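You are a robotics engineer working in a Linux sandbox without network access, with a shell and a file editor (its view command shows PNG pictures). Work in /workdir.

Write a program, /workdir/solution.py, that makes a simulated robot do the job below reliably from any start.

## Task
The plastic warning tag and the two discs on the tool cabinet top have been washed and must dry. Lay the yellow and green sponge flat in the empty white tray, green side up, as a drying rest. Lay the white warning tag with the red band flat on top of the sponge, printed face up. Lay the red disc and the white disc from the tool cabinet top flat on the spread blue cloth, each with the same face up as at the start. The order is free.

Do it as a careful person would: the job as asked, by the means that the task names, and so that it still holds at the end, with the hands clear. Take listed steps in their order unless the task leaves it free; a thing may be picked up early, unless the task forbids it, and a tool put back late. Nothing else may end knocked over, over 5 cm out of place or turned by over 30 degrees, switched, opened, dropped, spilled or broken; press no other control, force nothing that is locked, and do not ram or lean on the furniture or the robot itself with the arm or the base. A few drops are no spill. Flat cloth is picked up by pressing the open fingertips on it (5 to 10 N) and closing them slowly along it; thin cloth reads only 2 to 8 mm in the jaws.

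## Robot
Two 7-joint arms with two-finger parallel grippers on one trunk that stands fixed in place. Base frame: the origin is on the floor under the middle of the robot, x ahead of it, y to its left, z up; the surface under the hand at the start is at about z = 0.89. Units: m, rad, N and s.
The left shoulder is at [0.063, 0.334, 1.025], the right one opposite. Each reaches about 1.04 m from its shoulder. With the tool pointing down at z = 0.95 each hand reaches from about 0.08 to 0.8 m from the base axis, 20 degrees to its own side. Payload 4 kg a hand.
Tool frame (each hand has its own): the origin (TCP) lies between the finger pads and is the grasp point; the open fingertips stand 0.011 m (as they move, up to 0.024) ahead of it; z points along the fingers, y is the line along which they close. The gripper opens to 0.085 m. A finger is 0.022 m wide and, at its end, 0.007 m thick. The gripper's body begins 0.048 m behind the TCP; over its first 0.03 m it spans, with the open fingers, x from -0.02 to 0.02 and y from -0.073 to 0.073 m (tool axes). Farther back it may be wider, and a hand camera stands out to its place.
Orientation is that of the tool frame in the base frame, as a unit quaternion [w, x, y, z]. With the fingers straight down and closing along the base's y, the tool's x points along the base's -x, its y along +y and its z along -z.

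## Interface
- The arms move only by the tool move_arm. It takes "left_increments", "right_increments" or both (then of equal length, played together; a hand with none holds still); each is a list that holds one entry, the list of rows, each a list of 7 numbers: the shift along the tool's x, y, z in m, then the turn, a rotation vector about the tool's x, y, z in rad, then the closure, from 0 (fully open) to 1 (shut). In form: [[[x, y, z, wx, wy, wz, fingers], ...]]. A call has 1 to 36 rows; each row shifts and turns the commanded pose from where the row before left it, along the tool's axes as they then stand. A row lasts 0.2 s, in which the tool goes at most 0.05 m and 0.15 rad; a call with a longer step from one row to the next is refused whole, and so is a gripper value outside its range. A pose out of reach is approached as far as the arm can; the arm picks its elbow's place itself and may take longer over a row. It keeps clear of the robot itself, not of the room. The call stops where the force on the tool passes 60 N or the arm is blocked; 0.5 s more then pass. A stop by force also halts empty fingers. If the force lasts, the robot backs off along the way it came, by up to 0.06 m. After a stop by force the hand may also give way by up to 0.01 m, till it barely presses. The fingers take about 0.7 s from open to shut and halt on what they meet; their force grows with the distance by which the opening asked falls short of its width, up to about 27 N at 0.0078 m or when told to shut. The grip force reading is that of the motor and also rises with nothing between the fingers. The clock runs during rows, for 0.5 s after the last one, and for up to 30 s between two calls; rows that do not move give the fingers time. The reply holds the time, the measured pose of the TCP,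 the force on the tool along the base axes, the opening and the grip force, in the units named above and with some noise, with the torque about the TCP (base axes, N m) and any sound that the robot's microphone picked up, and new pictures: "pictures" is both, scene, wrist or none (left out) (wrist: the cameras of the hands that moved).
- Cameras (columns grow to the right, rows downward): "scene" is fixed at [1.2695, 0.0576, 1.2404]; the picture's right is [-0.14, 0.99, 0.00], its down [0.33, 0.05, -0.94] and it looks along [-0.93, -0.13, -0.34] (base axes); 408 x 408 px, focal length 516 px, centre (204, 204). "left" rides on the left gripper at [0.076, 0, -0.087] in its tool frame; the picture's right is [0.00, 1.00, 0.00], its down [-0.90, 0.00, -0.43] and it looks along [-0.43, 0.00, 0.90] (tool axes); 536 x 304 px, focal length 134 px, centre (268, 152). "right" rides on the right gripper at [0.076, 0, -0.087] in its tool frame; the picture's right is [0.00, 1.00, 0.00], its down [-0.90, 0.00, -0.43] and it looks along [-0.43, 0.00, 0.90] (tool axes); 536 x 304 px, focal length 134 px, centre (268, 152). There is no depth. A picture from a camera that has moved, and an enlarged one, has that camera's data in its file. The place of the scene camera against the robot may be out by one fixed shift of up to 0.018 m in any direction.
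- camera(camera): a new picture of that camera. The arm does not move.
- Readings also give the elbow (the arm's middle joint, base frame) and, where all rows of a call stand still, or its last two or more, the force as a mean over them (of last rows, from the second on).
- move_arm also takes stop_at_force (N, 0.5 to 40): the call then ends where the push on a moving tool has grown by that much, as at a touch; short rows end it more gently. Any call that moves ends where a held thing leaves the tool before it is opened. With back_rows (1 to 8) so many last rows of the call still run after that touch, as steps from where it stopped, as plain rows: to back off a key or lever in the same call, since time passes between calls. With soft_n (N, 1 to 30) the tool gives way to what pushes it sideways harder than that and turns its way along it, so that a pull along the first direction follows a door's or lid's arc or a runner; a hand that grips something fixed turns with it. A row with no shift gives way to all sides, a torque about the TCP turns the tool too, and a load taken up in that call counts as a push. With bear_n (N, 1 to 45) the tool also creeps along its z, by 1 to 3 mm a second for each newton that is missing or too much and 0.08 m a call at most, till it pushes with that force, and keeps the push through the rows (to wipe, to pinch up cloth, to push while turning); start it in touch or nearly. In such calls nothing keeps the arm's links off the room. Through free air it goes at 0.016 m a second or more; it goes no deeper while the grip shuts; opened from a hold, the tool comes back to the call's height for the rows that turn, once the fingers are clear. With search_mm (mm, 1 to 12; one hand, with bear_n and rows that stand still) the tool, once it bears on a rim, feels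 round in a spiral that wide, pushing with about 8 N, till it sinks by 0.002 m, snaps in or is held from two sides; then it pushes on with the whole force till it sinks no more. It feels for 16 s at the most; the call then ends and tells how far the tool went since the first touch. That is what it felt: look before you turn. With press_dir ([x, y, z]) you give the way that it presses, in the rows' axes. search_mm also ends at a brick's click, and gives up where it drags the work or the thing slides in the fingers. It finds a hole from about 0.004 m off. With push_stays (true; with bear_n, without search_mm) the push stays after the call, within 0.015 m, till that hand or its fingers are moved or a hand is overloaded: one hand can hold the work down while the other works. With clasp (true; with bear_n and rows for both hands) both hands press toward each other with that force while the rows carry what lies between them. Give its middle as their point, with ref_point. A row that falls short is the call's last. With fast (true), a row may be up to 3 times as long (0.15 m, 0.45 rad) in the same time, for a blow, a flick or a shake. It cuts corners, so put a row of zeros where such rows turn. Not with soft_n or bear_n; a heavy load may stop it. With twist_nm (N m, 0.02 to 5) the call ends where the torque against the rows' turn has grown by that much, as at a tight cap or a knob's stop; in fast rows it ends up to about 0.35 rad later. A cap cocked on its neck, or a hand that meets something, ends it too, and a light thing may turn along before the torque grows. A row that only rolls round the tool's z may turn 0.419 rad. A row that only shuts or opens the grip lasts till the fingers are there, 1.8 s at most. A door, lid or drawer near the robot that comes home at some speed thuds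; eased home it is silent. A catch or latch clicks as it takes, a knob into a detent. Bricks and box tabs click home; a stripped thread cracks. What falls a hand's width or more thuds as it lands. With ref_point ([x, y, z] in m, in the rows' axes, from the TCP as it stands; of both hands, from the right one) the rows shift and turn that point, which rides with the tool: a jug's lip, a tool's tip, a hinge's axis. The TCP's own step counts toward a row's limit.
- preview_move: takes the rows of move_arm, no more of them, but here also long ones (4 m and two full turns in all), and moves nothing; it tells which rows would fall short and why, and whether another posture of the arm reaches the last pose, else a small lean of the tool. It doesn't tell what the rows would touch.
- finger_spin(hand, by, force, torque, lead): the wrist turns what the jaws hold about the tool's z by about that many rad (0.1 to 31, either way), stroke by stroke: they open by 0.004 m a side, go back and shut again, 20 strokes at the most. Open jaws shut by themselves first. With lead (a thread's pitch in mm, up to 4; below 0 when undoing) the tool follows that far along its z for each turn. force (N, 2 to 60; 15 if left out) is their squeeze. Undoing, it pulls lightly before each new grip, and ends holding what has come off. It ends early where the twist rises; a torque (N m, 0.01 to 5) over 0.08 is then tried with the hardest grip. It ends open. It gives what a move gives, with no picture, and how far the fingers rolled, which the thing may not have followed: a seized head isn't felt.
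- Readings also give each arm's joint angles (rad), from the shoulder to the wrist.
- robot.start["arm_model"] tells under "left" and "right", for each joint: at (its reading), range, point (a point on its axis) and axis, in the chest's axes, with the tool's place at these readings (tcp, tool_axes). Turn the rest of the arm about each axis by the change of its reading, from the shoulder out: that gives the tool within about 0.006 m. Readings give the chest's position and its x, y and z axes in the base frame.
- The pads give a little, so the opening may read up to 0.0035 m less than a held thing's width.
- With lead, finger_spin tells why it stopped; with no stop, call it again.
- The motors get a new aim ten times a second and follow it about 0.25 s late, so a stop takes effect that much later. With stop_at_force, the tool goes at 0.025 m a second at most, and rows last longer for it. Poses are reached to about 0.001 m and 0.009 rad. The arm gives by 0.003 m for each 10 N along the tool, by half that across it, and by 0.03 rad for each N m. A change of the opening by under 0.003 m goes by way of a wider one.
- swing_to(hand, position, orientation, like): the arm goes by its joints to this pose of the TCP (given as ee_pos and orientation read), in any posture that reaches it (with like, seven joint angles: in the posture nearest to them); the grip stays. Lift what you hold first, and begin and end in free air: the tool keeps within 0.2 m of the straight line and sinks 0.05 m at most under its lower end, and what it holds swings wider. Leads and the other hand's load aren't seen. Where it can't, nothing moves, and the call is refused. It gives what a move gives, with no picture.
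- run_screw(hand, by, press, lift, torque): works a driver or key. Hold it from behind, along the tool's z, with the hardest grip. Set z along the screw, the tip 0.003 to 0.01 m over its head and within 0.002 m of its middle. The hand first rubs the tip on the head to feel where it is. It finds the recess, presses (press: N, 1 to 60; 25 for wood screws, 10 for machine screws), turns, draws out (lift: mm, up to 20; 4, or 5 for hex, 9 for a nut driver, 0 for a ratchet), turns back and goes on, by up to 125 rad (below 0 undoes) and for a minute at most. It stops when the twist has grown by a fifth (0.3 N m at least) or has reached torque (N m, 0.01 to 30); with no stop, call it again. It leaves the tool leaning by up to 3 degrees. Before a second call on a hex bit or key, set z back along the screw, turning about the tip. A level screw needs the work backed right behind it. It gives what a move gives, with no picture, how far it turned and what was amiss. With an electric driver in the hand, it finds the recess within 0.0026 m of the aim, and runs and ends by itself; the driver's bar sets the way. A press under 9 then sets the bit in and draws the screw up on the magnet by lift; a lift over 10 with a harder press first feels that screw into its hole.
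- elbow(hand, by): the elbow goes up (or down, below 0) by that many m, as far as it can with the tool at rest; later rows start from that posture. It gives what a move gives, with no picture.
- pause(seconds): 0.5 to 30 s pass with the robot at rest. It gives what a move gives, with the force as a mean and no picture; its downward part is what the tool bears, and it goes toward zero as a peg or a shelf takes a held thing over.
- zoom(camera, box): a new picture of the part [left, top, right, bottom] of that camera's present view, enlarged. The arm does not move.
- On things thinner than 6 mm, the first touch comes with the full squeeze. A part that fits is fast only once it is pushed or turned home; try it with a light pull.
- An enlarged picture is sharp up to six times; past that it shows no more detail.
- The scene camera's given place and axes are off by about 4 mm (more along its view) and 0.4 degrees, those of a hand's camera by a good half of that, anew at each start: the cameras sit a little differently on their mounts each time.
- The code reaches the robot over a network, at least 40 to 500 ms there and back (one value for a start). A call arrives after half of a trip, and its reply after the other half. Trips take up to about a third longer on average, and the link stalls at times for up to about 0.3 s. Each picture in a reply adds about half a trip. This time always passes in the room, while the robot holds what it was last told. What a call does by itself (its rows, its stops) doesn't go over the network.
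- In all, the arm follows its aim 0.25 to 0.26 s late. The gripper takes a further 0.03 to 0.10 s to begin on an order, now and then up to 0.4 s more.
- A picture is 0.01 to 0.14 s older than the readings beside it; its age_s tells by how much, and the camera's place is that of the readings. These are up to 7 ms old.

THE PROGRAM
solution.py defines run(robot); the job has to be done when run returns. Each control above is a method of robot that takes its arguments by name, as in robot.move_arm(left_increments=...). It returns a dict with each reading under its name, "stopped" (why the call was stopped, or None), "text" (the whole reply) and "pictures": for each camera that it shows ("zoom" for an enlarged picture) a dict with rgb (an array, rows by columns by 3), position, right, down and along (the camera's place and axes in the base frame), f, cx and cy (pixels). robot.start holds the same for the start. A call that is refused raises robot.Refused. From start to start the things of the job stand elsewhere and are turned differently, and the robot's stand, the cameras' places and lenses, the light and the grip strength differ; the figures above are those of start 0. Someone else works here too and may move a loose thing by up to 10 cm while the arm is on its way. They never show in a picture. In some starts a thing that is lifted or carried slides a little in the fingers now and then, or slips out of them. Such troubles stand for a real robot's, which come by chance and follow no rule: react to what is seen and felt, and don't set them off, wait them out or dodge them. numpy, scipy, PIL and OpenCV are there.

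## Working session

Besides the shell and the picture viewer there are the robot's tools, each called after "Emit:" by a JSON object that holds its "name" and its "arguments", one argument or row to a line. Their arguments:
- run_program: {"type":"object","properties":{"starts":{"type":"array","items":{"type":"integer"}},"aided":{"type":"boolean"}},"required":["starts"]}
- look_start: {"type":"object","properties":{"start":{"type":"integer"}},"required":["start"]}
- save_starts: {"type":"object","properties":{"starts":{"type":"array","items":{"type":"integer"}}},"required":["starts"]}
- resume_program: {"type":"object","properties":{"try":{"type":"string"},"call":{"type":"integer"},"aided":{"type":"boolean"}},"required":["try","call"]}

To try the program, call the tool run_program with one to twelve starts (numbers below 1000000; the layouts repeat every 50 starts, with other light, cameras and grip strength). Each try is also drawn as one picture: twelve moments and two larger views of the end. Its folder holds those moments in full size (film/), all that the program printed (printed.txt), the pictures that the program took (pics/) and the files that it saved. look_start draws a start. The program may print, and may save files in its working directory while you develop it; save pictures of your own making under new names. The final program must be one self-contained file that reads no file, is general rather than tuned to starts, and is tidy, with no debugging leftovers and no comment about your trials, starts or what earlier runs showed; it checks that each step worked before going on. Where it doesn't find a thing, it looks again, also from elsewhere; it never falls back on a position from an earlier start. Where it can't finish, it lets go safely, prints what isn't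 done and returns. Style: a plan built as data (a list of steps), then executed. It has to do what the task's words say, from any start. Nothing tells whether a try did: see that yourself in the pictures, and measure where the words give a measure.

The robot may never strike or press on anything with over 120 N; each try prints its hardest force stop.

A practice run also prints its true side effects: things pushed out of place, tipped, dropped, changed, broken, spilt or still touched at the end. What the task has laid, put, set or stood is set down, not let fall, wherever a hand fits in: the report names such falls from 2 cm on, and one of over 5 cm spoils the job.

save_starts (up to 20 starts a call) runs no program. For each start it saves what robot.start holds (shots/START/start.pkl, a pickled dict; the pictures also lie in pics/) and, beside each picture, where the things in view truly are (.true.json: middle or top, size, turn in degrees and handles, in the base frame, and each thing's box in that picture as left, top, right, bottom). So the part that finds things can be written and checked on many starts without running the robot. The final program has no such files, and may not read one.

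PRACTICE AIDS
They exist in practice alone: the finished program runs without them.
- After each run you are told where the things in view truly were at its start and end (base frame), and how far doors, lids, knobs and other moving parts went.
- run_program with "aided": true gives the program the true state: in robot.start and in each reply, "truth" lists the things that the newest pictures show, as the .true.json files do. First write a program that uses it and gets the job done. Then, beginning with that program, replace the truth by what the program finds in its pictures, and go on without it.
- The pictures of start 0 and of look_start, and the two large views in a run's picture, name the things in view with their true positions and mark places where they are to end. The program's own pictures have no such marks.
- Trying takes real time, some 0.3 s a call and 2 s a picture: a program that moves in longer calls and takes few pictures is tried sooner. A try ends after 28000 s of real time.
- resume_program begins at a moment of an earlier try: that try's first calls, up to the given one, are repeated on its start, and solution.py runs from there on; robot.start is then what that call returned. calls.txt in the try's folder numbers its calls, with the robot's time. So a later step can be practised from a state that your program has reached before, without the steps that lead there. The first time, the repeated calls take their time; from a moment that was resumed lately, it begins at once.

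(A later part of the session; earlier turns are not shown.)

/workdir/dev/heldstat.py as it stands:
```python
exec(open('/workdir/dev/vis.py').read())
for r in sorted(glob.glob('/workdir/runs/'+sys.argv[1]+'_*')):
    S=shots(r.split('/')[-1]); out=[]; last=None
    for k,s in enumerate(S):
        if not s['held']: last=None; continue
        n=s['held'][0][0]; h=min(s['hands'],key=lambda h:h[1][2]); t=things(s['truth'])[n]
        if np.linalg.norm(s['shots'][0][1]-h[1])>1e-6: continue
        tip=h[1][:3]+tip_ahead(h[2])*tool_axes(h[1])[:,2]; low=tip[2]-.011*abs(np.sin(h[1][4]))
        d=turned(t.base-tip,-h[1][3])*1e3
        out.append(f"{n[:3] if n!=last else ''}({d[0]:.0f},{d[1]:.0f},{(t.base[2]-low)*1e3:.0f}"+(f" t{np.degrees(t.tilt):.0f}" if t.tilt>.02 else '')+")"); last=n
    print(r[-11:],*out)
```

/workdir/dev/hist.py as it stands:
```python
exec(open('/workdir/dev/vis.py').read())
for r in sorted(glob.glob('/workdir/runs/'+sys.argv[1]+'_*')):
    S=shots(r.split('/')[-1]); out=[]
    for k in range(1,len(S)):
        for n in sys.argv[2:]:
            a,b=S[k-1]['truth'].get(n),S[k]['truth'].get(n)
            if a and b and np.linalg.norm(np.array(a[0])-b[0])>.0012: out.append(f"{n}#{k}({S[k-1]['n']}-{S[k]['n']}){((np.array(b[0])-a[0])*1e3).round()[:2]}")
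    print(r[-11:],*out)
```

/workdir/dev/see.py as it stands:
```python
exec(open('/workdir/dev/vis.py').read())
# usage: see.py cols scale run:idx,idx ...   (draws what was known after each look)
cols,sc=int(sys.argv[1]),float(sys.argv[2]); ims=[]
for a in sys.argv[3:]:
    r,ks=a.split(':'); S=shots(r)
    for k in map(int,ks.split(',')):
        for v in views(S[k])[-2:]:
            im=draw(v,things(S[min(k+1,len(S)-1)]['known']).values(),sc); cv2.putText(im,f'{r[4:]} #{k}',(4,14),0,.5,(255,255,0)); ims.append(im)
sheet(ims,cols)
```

View /workdir/pics/o.png

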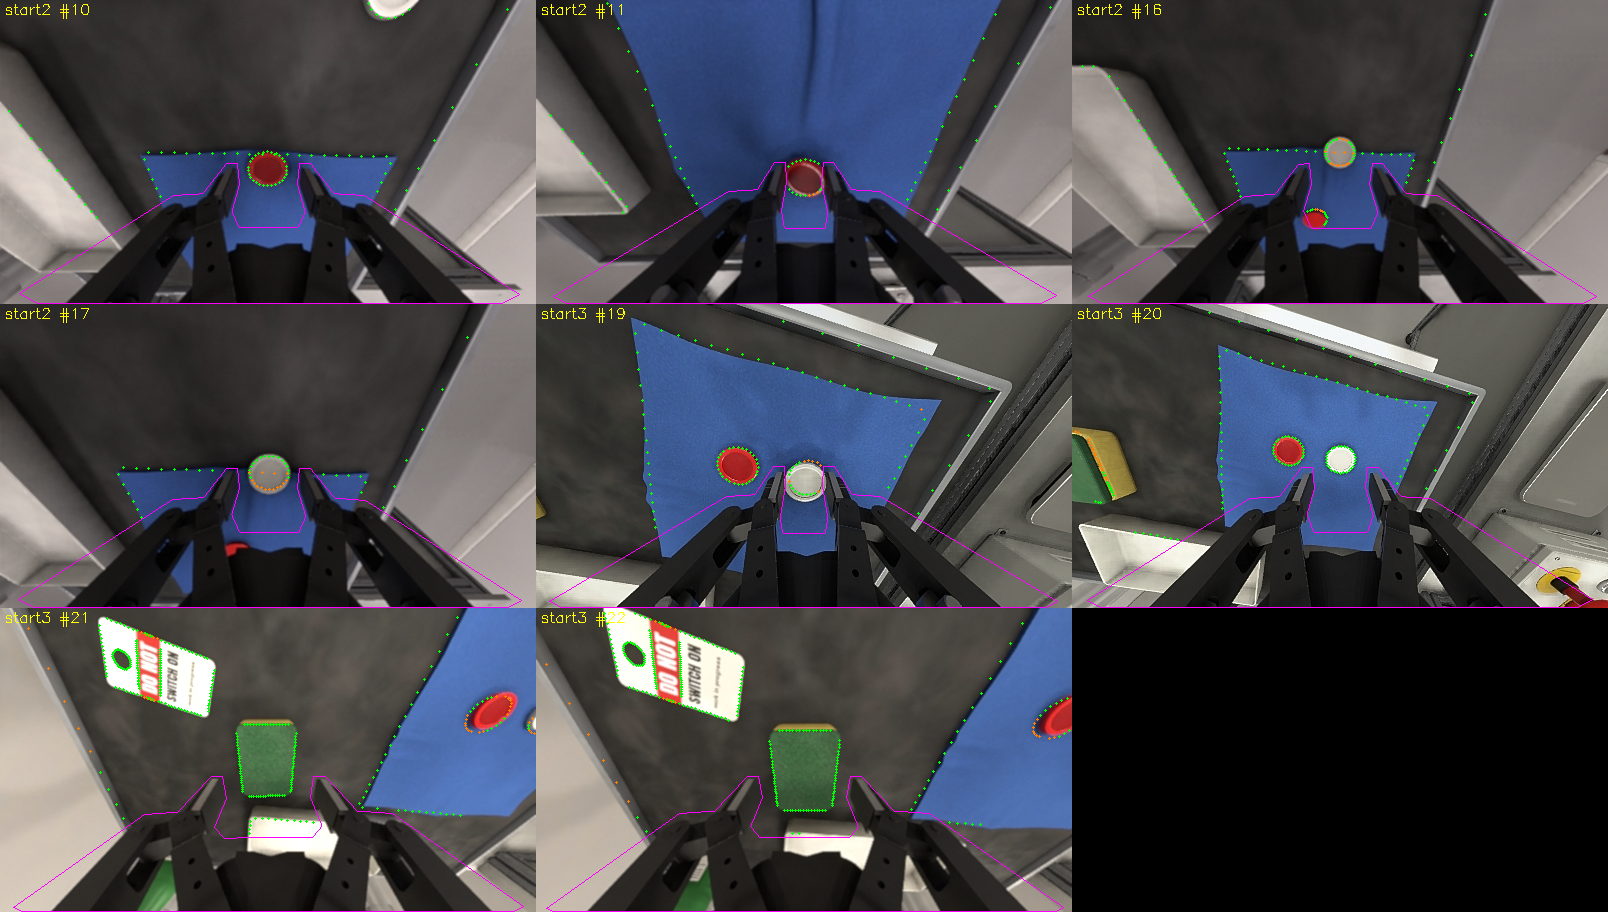

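```bash
cd /workdir && cat > dev/ll.sh <<'EOF'
#!/bin/bash
# ll.sh run firstcall lastcall
awk -v a=$2 -v b=$3 '($1+0>=a && $1+0<=b){p=1} ($1+0>b){p=0} p' /workdir/runs/$1/log.txt | grep -vE "^ *[0-9]+ t=[ 0-9.]+ (travel<survey|travel<park|let_go<recover)" | sed -E 's/ +/ /g; s/el \[[^]]*\] q7 [-0-9.]+//; s/\((left|right) hand\): //; s/stopped in //; s/the force on the t.*/FORCE/; s/the held thing.*/LEFT/; s/\[ /[/g; s/ t= ?[0-9.]+//; s/roll -?[0-9]+ //; s/cab\[[^]]*\][0-9-]+ //; s/e \[[^]]*\] //' | if [ -z "$4" ]; then sed -E 's/(red|whi|clo)\[[^]]*\][-0-9]+ ?//g'; else cat; fi
EOF
chmod +x dev/ll.sh; dev/ll.sh 013_start3 141 185; echo; dev/ll.sh 013_start7 195 256
```

```text
141 pick r n= 1 [0.506 -0.052 0.97 3.094 -0.004] F [-0.1 0.1 -0.8] w 0.0821 g 0.1  
142 pick r n= 8 [0.507 -0.052 0.939 3.092 -0.002] F [0.3 0.4 0.7] w 0.0821 g 0.1  
143 pick r n= 3 [0.507 -0.052 0.94 3.102 -0.002] F [-0.2 -0.2 1.4] w 0.0492 g 5.6  
144 pick r n= 3 [0.507 -0.052 0.94 3.102 -0.002] F [0.3 0.2 2.1] w 0.0492 g 5.9  
145 pick r n= 5 [0.506 -0.052 0.959 3.104 -0.004] F [0.9 0.3 -0.5] w 0.0489 g 4.5  
146 travel<carry r n= 5 [0.472 -0.036 0.963 3.18 -0.194] F [-0.2 -0.2 -0.4] w 0.0489 g 4.9  
147 travel<carry r n= 3 [0.473 -0.036 0.963 3.18 -0.194] F [0. 0. 0.2] w 0.0723 g 0.0  
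>>> setback: FORCED DROP of the sponge at margin 0.001
153 look#27 x2 1.4s spo[-9 -1 9]-0/[-37. -2.]t0 tag[2 1 0]-0 tra[3 -2 0]0 
155 travel<approach r n=13 [0.482 -0.039 1.014 3.075 0.158] F [0.1 0.1 -0.2] w 0.0822 g 0.1  
156 look#28 x1 0.4s spo[-3 0 4]-3/[-16. 1.]t0 tra[3 -2 0]0
157 travel<approach r n= 3 [0.487 -0.039 1.008 3.046 0. ] F [0. -0.3 -0.3] w 0.0822 g 0.0  
158 look#29 x1 0.5s spo[-10 0 4]-1/[-35. -0.]t0 tag[2 1 0]-0 tra[3 -2 0]0
159 travel<approach r n= 3 [0.48 -0.039 1.008 3.071 0.156] F [-0.5 1.2 0.6] w 0.0822 g 0.1  
160 look#30 x1 0.4s spo[-4 0 4]-3/[-16. 1.]t0 tra[3 -2 0]0
161 travel<approach r n= 3 [0.488 -0.038 1.007 3.038 0.002] F [-0.3 0.7 -1.2] w 0.0822 g 0.1  
162 look#31 x1 0.4s spo[-11 1 2]-1/[-33. 1.]t0 tag[2 1 0]-0 tra[3 -2 0]0
163 travel<approach r n= 3 [0.48 -0.036 1.006 3.071 0.155] F [-1. 0.7 -0.7] w 0.0822 g 0.1  
164 look#32 x1 0.2s spo[-4 0 4]-3/[-16. 1.]t0 tra[3 -2 0]0
165 travel<approach r n= 3 [0.487 -0.039 1.006 3.04 0.004] F [-0.1 0.2 0. ] w 0.0822 g 0.1  
166 look#33 x1 0.4s spo[-11 1 2]-1/[-33. 1.]t0 tag[2 1 0]-0 tra[3 -2 0]0
>>> setback: no good grasp on the sponge
170 look#34 x2 1.4s spo[-11 1 2]-1/[-33. 1.]t0 tag[2 1 0]-0 tra[3 -2 0]0 
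172 travel<approach r n=13 [0.478 -0.037 1.005 3.073 0.162] F [0. 0.5 0.5] w 0.0823 g 0.0  
173 look#35 x1 0.3s spo[-4 0 3]-2/[-16. 1.]t0 tra[-1 -1 0]-0
174 travel<approach r n= 3 [0.489 -0.039 1.007 3.042 0.002] F [-0.2 0.8 1.1] w 0.0823 g 0.0  
175 look#36 x1 0.3s spo[-10 1 1]-1/[-30. 2.]t0 tag[2 1 0]-0 tra[-1 -1 0]-0
176 travel<approach r n= 3 [0.48 -0.036 1.006 3.065 0.152] F [-0.8 0.5 0. ] w 0.0823 g 0.0  
177 look#37 x1 0.3s spo[-4 0 4]-3/[-16. 1.]t0 tra[-1 -1 0]-0
178 travel<approach r n= 3 [0.488 -0.038 1.008 3.038 0.008] F [0.2 -0.5 -0.3] w 0.0823 g 0.2  
179 look#38 x1 0.3s spo[-10 1 1]-1/[-30. 2.]t0 tag[2 1 0]-0 tra[-1 -1 0]-0
180 travel<approach r n= 3 [0.481 -0.037 1.005 3.065 0.154] F [1.4 -0.6 0.1] w 0.0823 g 0.0  
181 look#39 x1 0.2s spo[-3 0 4]-3/[-15. 1.]t0 tra[-1 -1 0]-0
182 travel<approach r n= 3 [0.486 -0.038 1.006 3.046 0. ] F [0. 0.6 -0.5] w 0.0823 g 0.0  
183 look#40 x1 0.3s spo[-10 0 4]-1/[-34. -1.]t0 tag[2 1 0]-0 tra[-1 -1 0]-0
>>> setback: no good grasp on the sponge

195 pick r n= 1 [0.524 -0.084 0.918 3.174 0.293] F [0.1 -0.2 0.4] w 0.0785 g 0.1  
196 feel_down<pick r n=19 [0.524 -0.083 0.906 3.172 0.293] F [0.4 0. 1.2] w 0.0785 g 0.5  row 15 FORCE
197 pick r n= 2 [0.524 -0.083 0.906 3.172 0.293] F [-1.7 -0.4 2.8] w 0.0785 g 0.9  
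198 pick r n= 3 [0.526 -0.083 0.912 3.172 0.293] F [-0.8 0.4 5.1] w 0.0595 g 17.6  
199 pick r n= 3 [0.526 -0.083 0.912 3.172 0.293] F [-1.6 0.9 4.7] w 0.0595 g 17.6  
200 pick r n= 4 [0.526 -0.083 0.925 3.172 0.293] F [-0.1 -0.6 -0.1] w 0.0595 g 17.7  
201 travel<carry r n= 9 [0.471 -0.083 0.959 3.164 0.299] F [-0.1 0. -0.2] w 0.0595 g 17.1  
202 travel<carry r n= 3 [0.471 -0.083 0.959 3.164 0.299] F [-0.2 0.2 0.1] w 0.0785 g 0.1  
>>> setback: FORCED DROP of the tag at margin -0.016
208 look#37 x2 4.4s spo[-1 3 -1]-0 tag[-3 -1 8]-0/[17. -1.]t18 tra[0 3 0]-0 
210 travel<approach r n=13 [0.49 -0.086 0.991 3.152 0.297] F [-0.3 0.9 -0.7] w 0.0782 g 0.0  
211 look#38 x1 0.7s spo[-1 3 -1]-0 tag[0 3 1]-0/[19. -1.]t18 tra[0 3 0]-0
212 approach r n=14 [0.493 -0.079 0.935 3.155 0.301] F [-1. -0.4 0.7] w 0.0782 g 0.1  
213 look#39 x1 0.7s tag[1 3 2]-0/[19. -1.]t18
214 pick r n= 1 [0.495 -0.081 0.935 3.154 0.295] F [0.4 0.4 0. ] w 0.0782 g 0.1  
215 feel_down<pick r n=18 [0.496 -0.081 0.918 3.154 0.297] F [0. 0.5 0.5] w 0.0782 g 0.1  
216 pick r n= 3 [0.497 -0.081 0.923 3.154 0.297] F [0. 0. 1.2] w 0.0601 g 21.6  
217 pick r n= 3 [0.497 -0.081 0.923 3.154 0.297] F [0.1 0. -0.1] w 0.0601 g 21.3  
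218 pick r n= 4 [0.497 -0.081 0.939 3.154 0.295] F [-0.4 -0.3 0.2] w 0.0601 g 20.9  
219 travel<carry r n= 7 [0.525 -0.084 0.919 3.152 -0.03 ] F [-0.6 -0.3 0. ] w 0.0601 g 22.4  
220 look#40 x1 0.1s 
221 look#41 x1 0.3s tag[-4 3 -3]-0 
222 carry r n= 3 [0.525 -0.084 0.919 3.152 -0.03 ] F [0. 0.3 -0.2] w 0.0601 g 21.2  
223 travel<carry r n=11 [0.422 -0.087 0.952 3.152 -0.024] F [0.1 -0.3 -0.2] w 0.0601 g 21.5  
224 travel<carry r n= 3 [0.422 -0.087 0.952 3.152 -0.024] F [-0. 0.1 0.1] w 0.0777 g 0.0  
>>> setback: FORCED DROP of the tag at margin 0.032
230 look#42 x2 2.7s spo[-1 3 -1]-0 tag[-4 -3 -1]1/[0. -0.]t5 tra[0 3 0]-0 
232 travel<approach r n=13 [0.434 -0.09 1.002 3.15 0.291] F [-0.2 0.3 1.3] w 0.0784 g 0.1  
233 look#43 x1 0.3s tag[-3 3 -1]0/[0. -0.]t5 tra[0 2 0]-0
234 approach r n=13 [0.434 -0.083 0.952 3.142 0.291] F [1.1 0.6 0.5] w 0.0784 g 0.1  
235 look#44 x1 0.4s tag[0 3 1]0/[6. -0.]t5 tra[0 2 0]-0
236 pick r n= 1 [0.436 -0.084 0.952 3.149 0.301] F [-0.5 -0.1 -0.9] w 0.0784 g 0.1  
237 feel_down<pick r n=18 [0.437 -0.083 0.936 3.15 0.303] F [-0.2 -0.7 0.3] w 0.0784 g 0.0  
238 pick r n= 3 [0.438 -0.083 0.941 3.15 0.301] F [0.2 -0.8 -0.5] w 0.0599 g 21.3  
239 pick r n= 3 [0.438 -0.083 0.941 3.15 0.301] F [-0.2 -0. -0.3] w 0.0599 g 21.2  
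240 pick r n= 4 [0.439 -0.084 0.956 3.15 0.301] F [0. 0.5 0.2] w 0.0599 g 20.9  
241 travel<carry r n= 4 [0.398 -0.084 0.953 3.149 0.204] F [0.1 0.2 -0.5] w 0.0599 g 22.1  
242 look#45 x1 0.3s 
243 look#46 x1 0.1s tag[-13 1 -3]-0 tra[0 2 0]0
244 carry r n= 3 [0.398 -0.084 0.953 3.147 0.204] F [0. 0.2 -0.5] w 0.0599 g 21.9  
245 put r n= 1 [0.397 -0.084 0.953 3.15 0.198] F [0.4 -0.5 -0.1] w 0.0599 g 21.6  
246 put r n= 2 [0.397 -0.084 0.947 3.15 0.198] F [0.5 -0.9 -0.3] w 0.0599 g 21.1  
247 feel_down<put r n=15 [0.398 -0.084 0.938 3.15 0.2 ] F [1.4 0.4 0.8] w 0.0599 g 21.7  row 11 FORCE
248 put r n= 2 [0.398 -0.084 0.94 3.15 0.198] F [1.2 -0.2 -0.7] w 0.0599 g 21.4  
249 let_go<put r n= 3 [0.398 -0.084 0.94 3.15 0.198] F [-0.3 -0. -0.1] w 0.0774 g 0.1  
250 let_go<put r n= 4 [0.398 -0.084 1. 3.15 0.198] F [0. -0.3 -0.4] w 0.0779 g 0.0  
251 look#47 x1 0.1s tag[-2 3 -1]-0 tra[0 3 0]1
255 look#48 x2 1.2s spo[23 1 -1]-0 tag[-2 3 -1]-0 tra[0 3 0]1 
>>> done: the red disc flat on the cloth
>>> done: the white disc flat on the cloth
>>> done: the sponge flat in the tray, green side up
>>> done: the tag flat on the sponge, printed face up
```

```bash
cd /workdir && python3 dev/see.py 3 1.0 013_start3:27,28,29,30 013_start7:-5,-4,-3,-2
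```

```text
(no output)
```

View /workdir/pics/o.png

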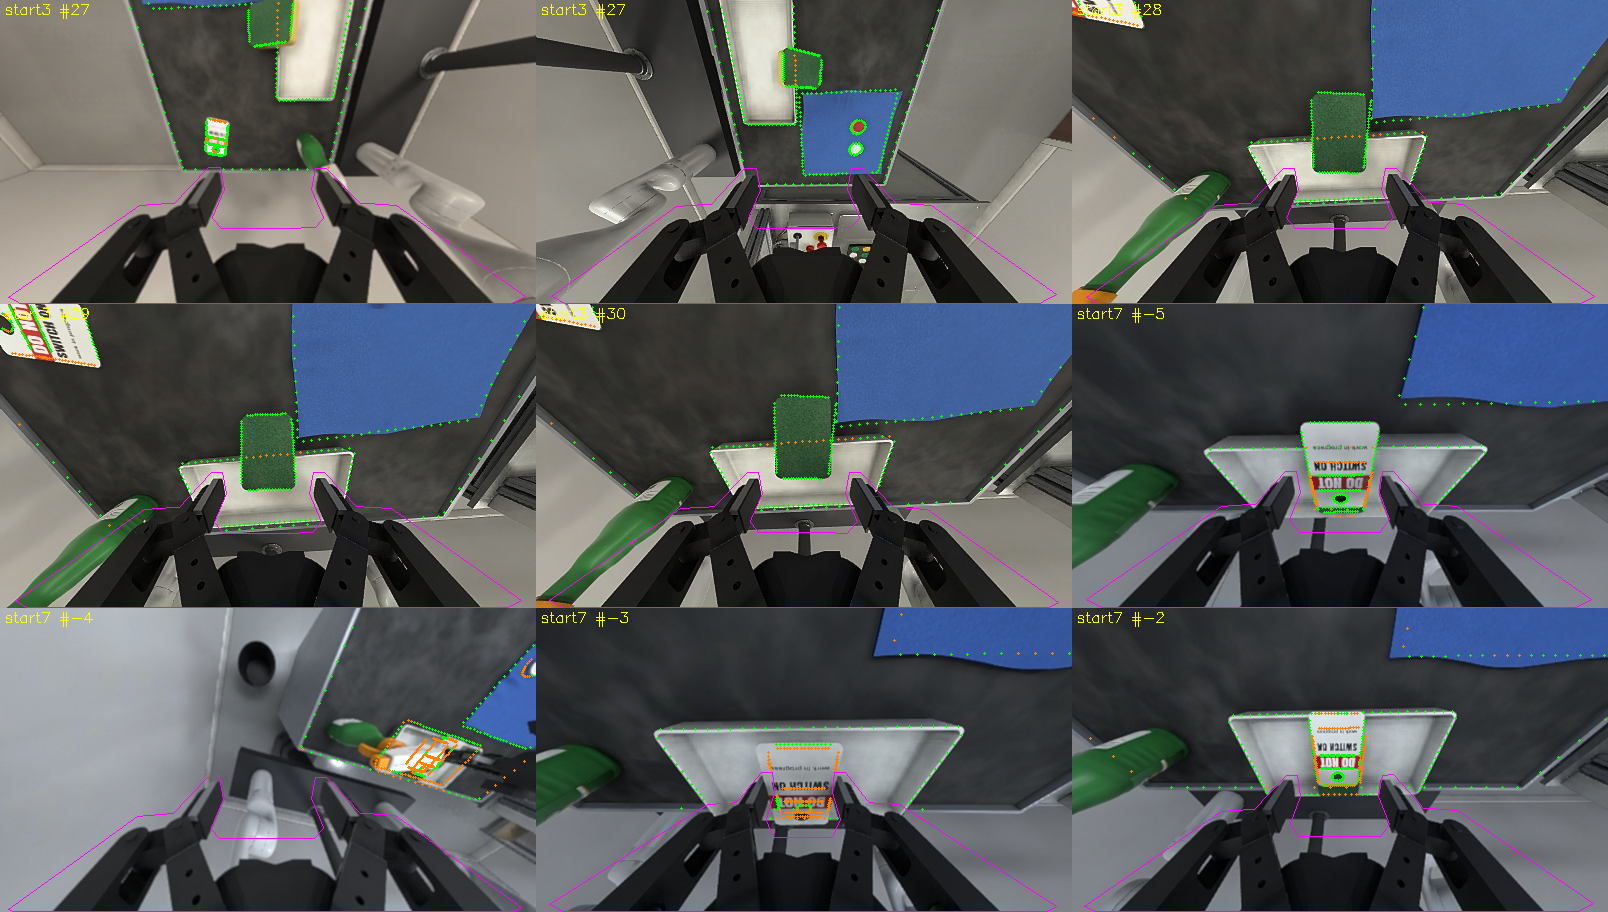

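```bash
cd /workdir && python3 dev/hist.py 013 tray sponge; python3 dev/heldstat.py 013;  dev/ll.sh 013_start7 128 182
```

```text
/013_start2 sponge#24(123-130)[   4. -306.] sponge#25(130-139)[-38.   1.] tray#29(146-159)[-3.  0.] sponge#29(146-159)[-19.   0.] tray#32(164-171)[-3.  0.] sponge#32(164-171)[-85.  -3.] sponge#33(171-179)[0. 1.] tray#56(275-282)[-1. -4.] sponge#56(275-282)[-1. -3.] sponge#59(286-294)[2. 3.]
/013_start3 sponge#23(119-126)[ -21. -116.] sponge#24(126-135)[-36. -19.] tray#27(140-153)[-3.  0.] sponge#27(140-153)[-23.  13.]
/013_start5 sponge#25(129-136)[ -38. -225.] sponge#26(136-145)[-52. -13.] sponge#29(150-163)[-48.  23.] sponge#32(168-175)[-34.  -8.] sponge#33(175-183)[-2.  2.] sponge#49(243-251)[-1.  6.]
/013_start7 sponge#20(112-119)[ -80. -332.] sponge#21(119-128)[-50. -17.] tray#25(135-148)[-4.  0.] sponge#25(135-148)[-54.  -5.] tray#28(153-160)[1. 1.] sponge#28(153-160)[-37.  31.] sponge#29(160-168)[4. 0.] tray#45(235-242)[-13.   1.] sponge#45(235-242)[-35.   3.] tray#47(243-251)[-3. -1.] sponge#47(243-251)[-2. -1.]
/013_start2 red(-1,1,7 t19) spo(-25,0,-13) spo(-14,0,-9) tag(-6,-1,-0) tag(-33,-2,8) (-33,-1,8) whi(-2,0,3 t3) (-3,-0,3 t3) (-2,-0,4 t2)
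/013_start3 red(-4,-1,7 t7) (-4,0,7 t6) whi(1,-0,3) (1,0,3) spo(-0,-0,-13)
/013_start5 red(1,-1,7 t6) whi(1,0,8 t10) spo(-0,-0,-13) spo(-11,-0,-5) tag(9,0,0) tag(-9,1,13) (-9,0,11 t4)
/013_start7 red(0,-0,10 t10) spo(-0,-0,-13) spo(4,0,-8) tag(6,3,-16) tag(-5,0,8) tag(5,0,9)
128 look#21 x2 2.3s spo[0 -3 -23]3 tag[-1 -2 0]0 tra[-4 -5 0]-1 
130 travel<approach r n=12 [0.476 -0.117 0.979 3.2 0.006] F [0.9 0.3 -0.3] w 0.0821 g 0.2  
131 look#22 x1 0.6s spo[-7 3 2]0/[-26. 0.]t0 tra[0 4 0]0
132 travel<approach r n= 2 [0.47 -0.109 1.005 3.16 -0.01 ] F [0.4 -0.2 0. ] w 0.0821 g 0.0  
133 look#23 x1 0.4s spo[-8 3 3]0/[-30. -0.]t0 tra[0 4 0]0
134 approach r n= 7 [0.469 -0.11 0.98 3.16 0.002] F [0.2 -0.3 0.2] w 0.0821 g 0.1  
135 look#24 x1 0.6s spo[-7 3 2]0/[-28. -0.]t0 tra[0 3 0]0
136 pick r n= 1 [0.469 -0.109 0.98 3.16 0.002] F [0.2 0.2 0.1] w 0.0821 g 0.0  
137 pick r n= 9 [0.469 -0.11 0.944 3.16 0.002] F [-1. -0.1 0.9] w 0.0821 g 0.1  
138 pick r n= 3 [0.47 -0.11 0.945 3.16 0.002] F [0.4 -0.4 1.9] w 0.0494 g 6.5  
139 pick r n= 3 [0.47 -0.11 0.945 3.16 0.002] F [0.3 0.1 2.4] w 0.0494 g 5.7  
140 pick r n= 5 [0.469 -0.11 0.964 3.16 0.002] F [0.6 -0.7 0.9] w 0.0491 g 5.2  
141 travel<carry r n= 8 [0.419 -0.118 0.963 3.219 -0.318] F [-0. -0.4 -0. ] w 0.0491 g 5.8  
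142 travel<carry r n= 3 [0.419 -0.118 0.963 3.219 -0.318] F [0.1 0.2 -0.3] w 0.0723 g 0.1  
>>> setback: FORCED DROP of the sponge at margin 0.030
148 look#25 x2 1.8s spo[1 -3 -4]1/[23. -1.]t0 tag[-1 -2 0]0 tra[4 3 0]1 
150 travel<approach r n=12 [0.424 -0.122 0.993 3.212 0.004] F [0.5 -0.1 -0.6] w 0.0825 g 0.1  
151 look#26 x1 0.2s spo[4 2 0]-0/[21. -1.]t0 tra[-1 4 0]-0
152 approach r n= 6 [0.428 -0.116 0.973 3.194 0. ] F [-0.4 -0.6 0.6] w 0.0825 g 0.2  
153 look#27 x1 0.2s spo[5 3 1]-0/[22. -1.]t0 tra[-1 5 0]0
154 pick r n= 1 [0.428 -0.115 0.973 3.194 -0.004] F [0.1 0.2 0.2] w 0.0825 g 0.1  
155 pick r n= 9 [0.427 -0.115 0.938 3.194 -0.004] F [0. 0.3 0.4] w 0.0825 g 0.0  
156 pick r n= 3 [0.427 -0.115 0.939 3.194 -0.006] F [-0.8 0. 1.4] w 0.0499 g 5.1  
157 pick r n= 3 [0.427 -0.115 0.939 3.194 -0.006] F [-0.6 -0.2 2.5] w 0.0499 g 6.3  
158 pick r n= 5 [0.429 -0.115 0.959 3.194 -0.006] F [0.6 0.1 -0.8] w 0.0499 g 4.5  
159 travel<carry r n= 6 [0.397 -0.087 0.963 3.139 0.37 ] F [-0.7 0. 0.1] w 0.0499 g 5.2  
160 look#28 x1 0.1s tra[0 3 0]-0
161 carry r n= 3 [0.397 -0.087 0.963 3.139 0.368] F [0. 0.1 -0.3] w 0.0499 g 4.4  
162 put r n= 1 [0.4 -0.087 0.963 3.152 0.374] F [0.2 0.5 -0.1] w 0.0499 g 5.0  
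163 put r n= 8 [0.399 -0.087 0.932 3.153 0.37 ] F [-0.6 -0.4 0. ] w 0.0499 g 4.7  
164 feel_down<put r n=15 [0.4 -0.087 0.925 3.153 0.37 ] F [-0.2 -0.2 0.8] w 0.0501 g 5.7  row 11 FORCE
165 put r n= 2 [0.4 -0.087 0.926 3.153 0.37 ] F [-0.5 0.4 0.2] w 0.0496 g 4.9  
166 let_go<put r n= 3 [0.4 -0.087 0.926 3.153 0.37 ] F [0.2 -0. 0.2] w 0.0717 g 0.0  
167 let_go<put r n= 4 [0.4 -0.087 0.987 3.153 0.368] F [0.4 -0.7 0.3] w 0.0717 g 0.1  
168 look#29 x1 0.2s spo[-1 3 -1]-0 tra[0 3 0]-0
170 travel<approach l n=16 [0.729 0.17 0.965 1.435 -0.299] F [-0.9 0.2 -0.2] w 0.0783 g 0.0  
171 look#30 x1 0.2s tag[-3 1 0]0
172 approach l n=12 [0.726 0.174 0.918 1.429 -0.295] F [0.5 -0.2 -0.6] w 0.0783 g 0.0  
173 look#31 x1 0.2s tag[-3 1 0]0
174 pick l n= 1 [0.727 0.175 0.918 1.431 -0.294] F [0.6 0.5 -0.2] w 0.0783 g 0.0  
175 feel_down<pick l n=19 [0.727 0.175 0.906 1.431 -0.294] F [-1.3 -0.2 1.6] w 0.0783 g 0.1  row 16 FORCE
176 pick l n= 2 [0.727 0.175 0.906 1.431 -0.294] F [-0.4 1. 1.6] w 0.0783 g 0.6  
177 pick l n= 3 [0.727 0.176 0.912 1.436 -0.296] F [1.1 -0.1 4.4] w 0.0595 g 16.9  
178 pick l n= 3 [0.727 0.176 0.912 1.436 -0.293] F [-0. -0.2 3.9] w 0.0595 g 17.5  
179 pick l n= 4 [0.727 0.176 0.925 1.436 -0.296] F [-0.3 -0.7 -0.6] w 0.0592 g 17.7  
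180 travel<carry l n=20 [0.529 -0.083 0.927 3.154 -0.293] F [0.3 -0.2 0.5] w 0.0586 g 15.6  
181 look#32 x1 0.3s spo[-1 3 -1]-0 tag[-5 -8 15]-1 tra[0 3 0]-0 
182 look#33 x1 0.2s tag[5 -5 16]-1 
```

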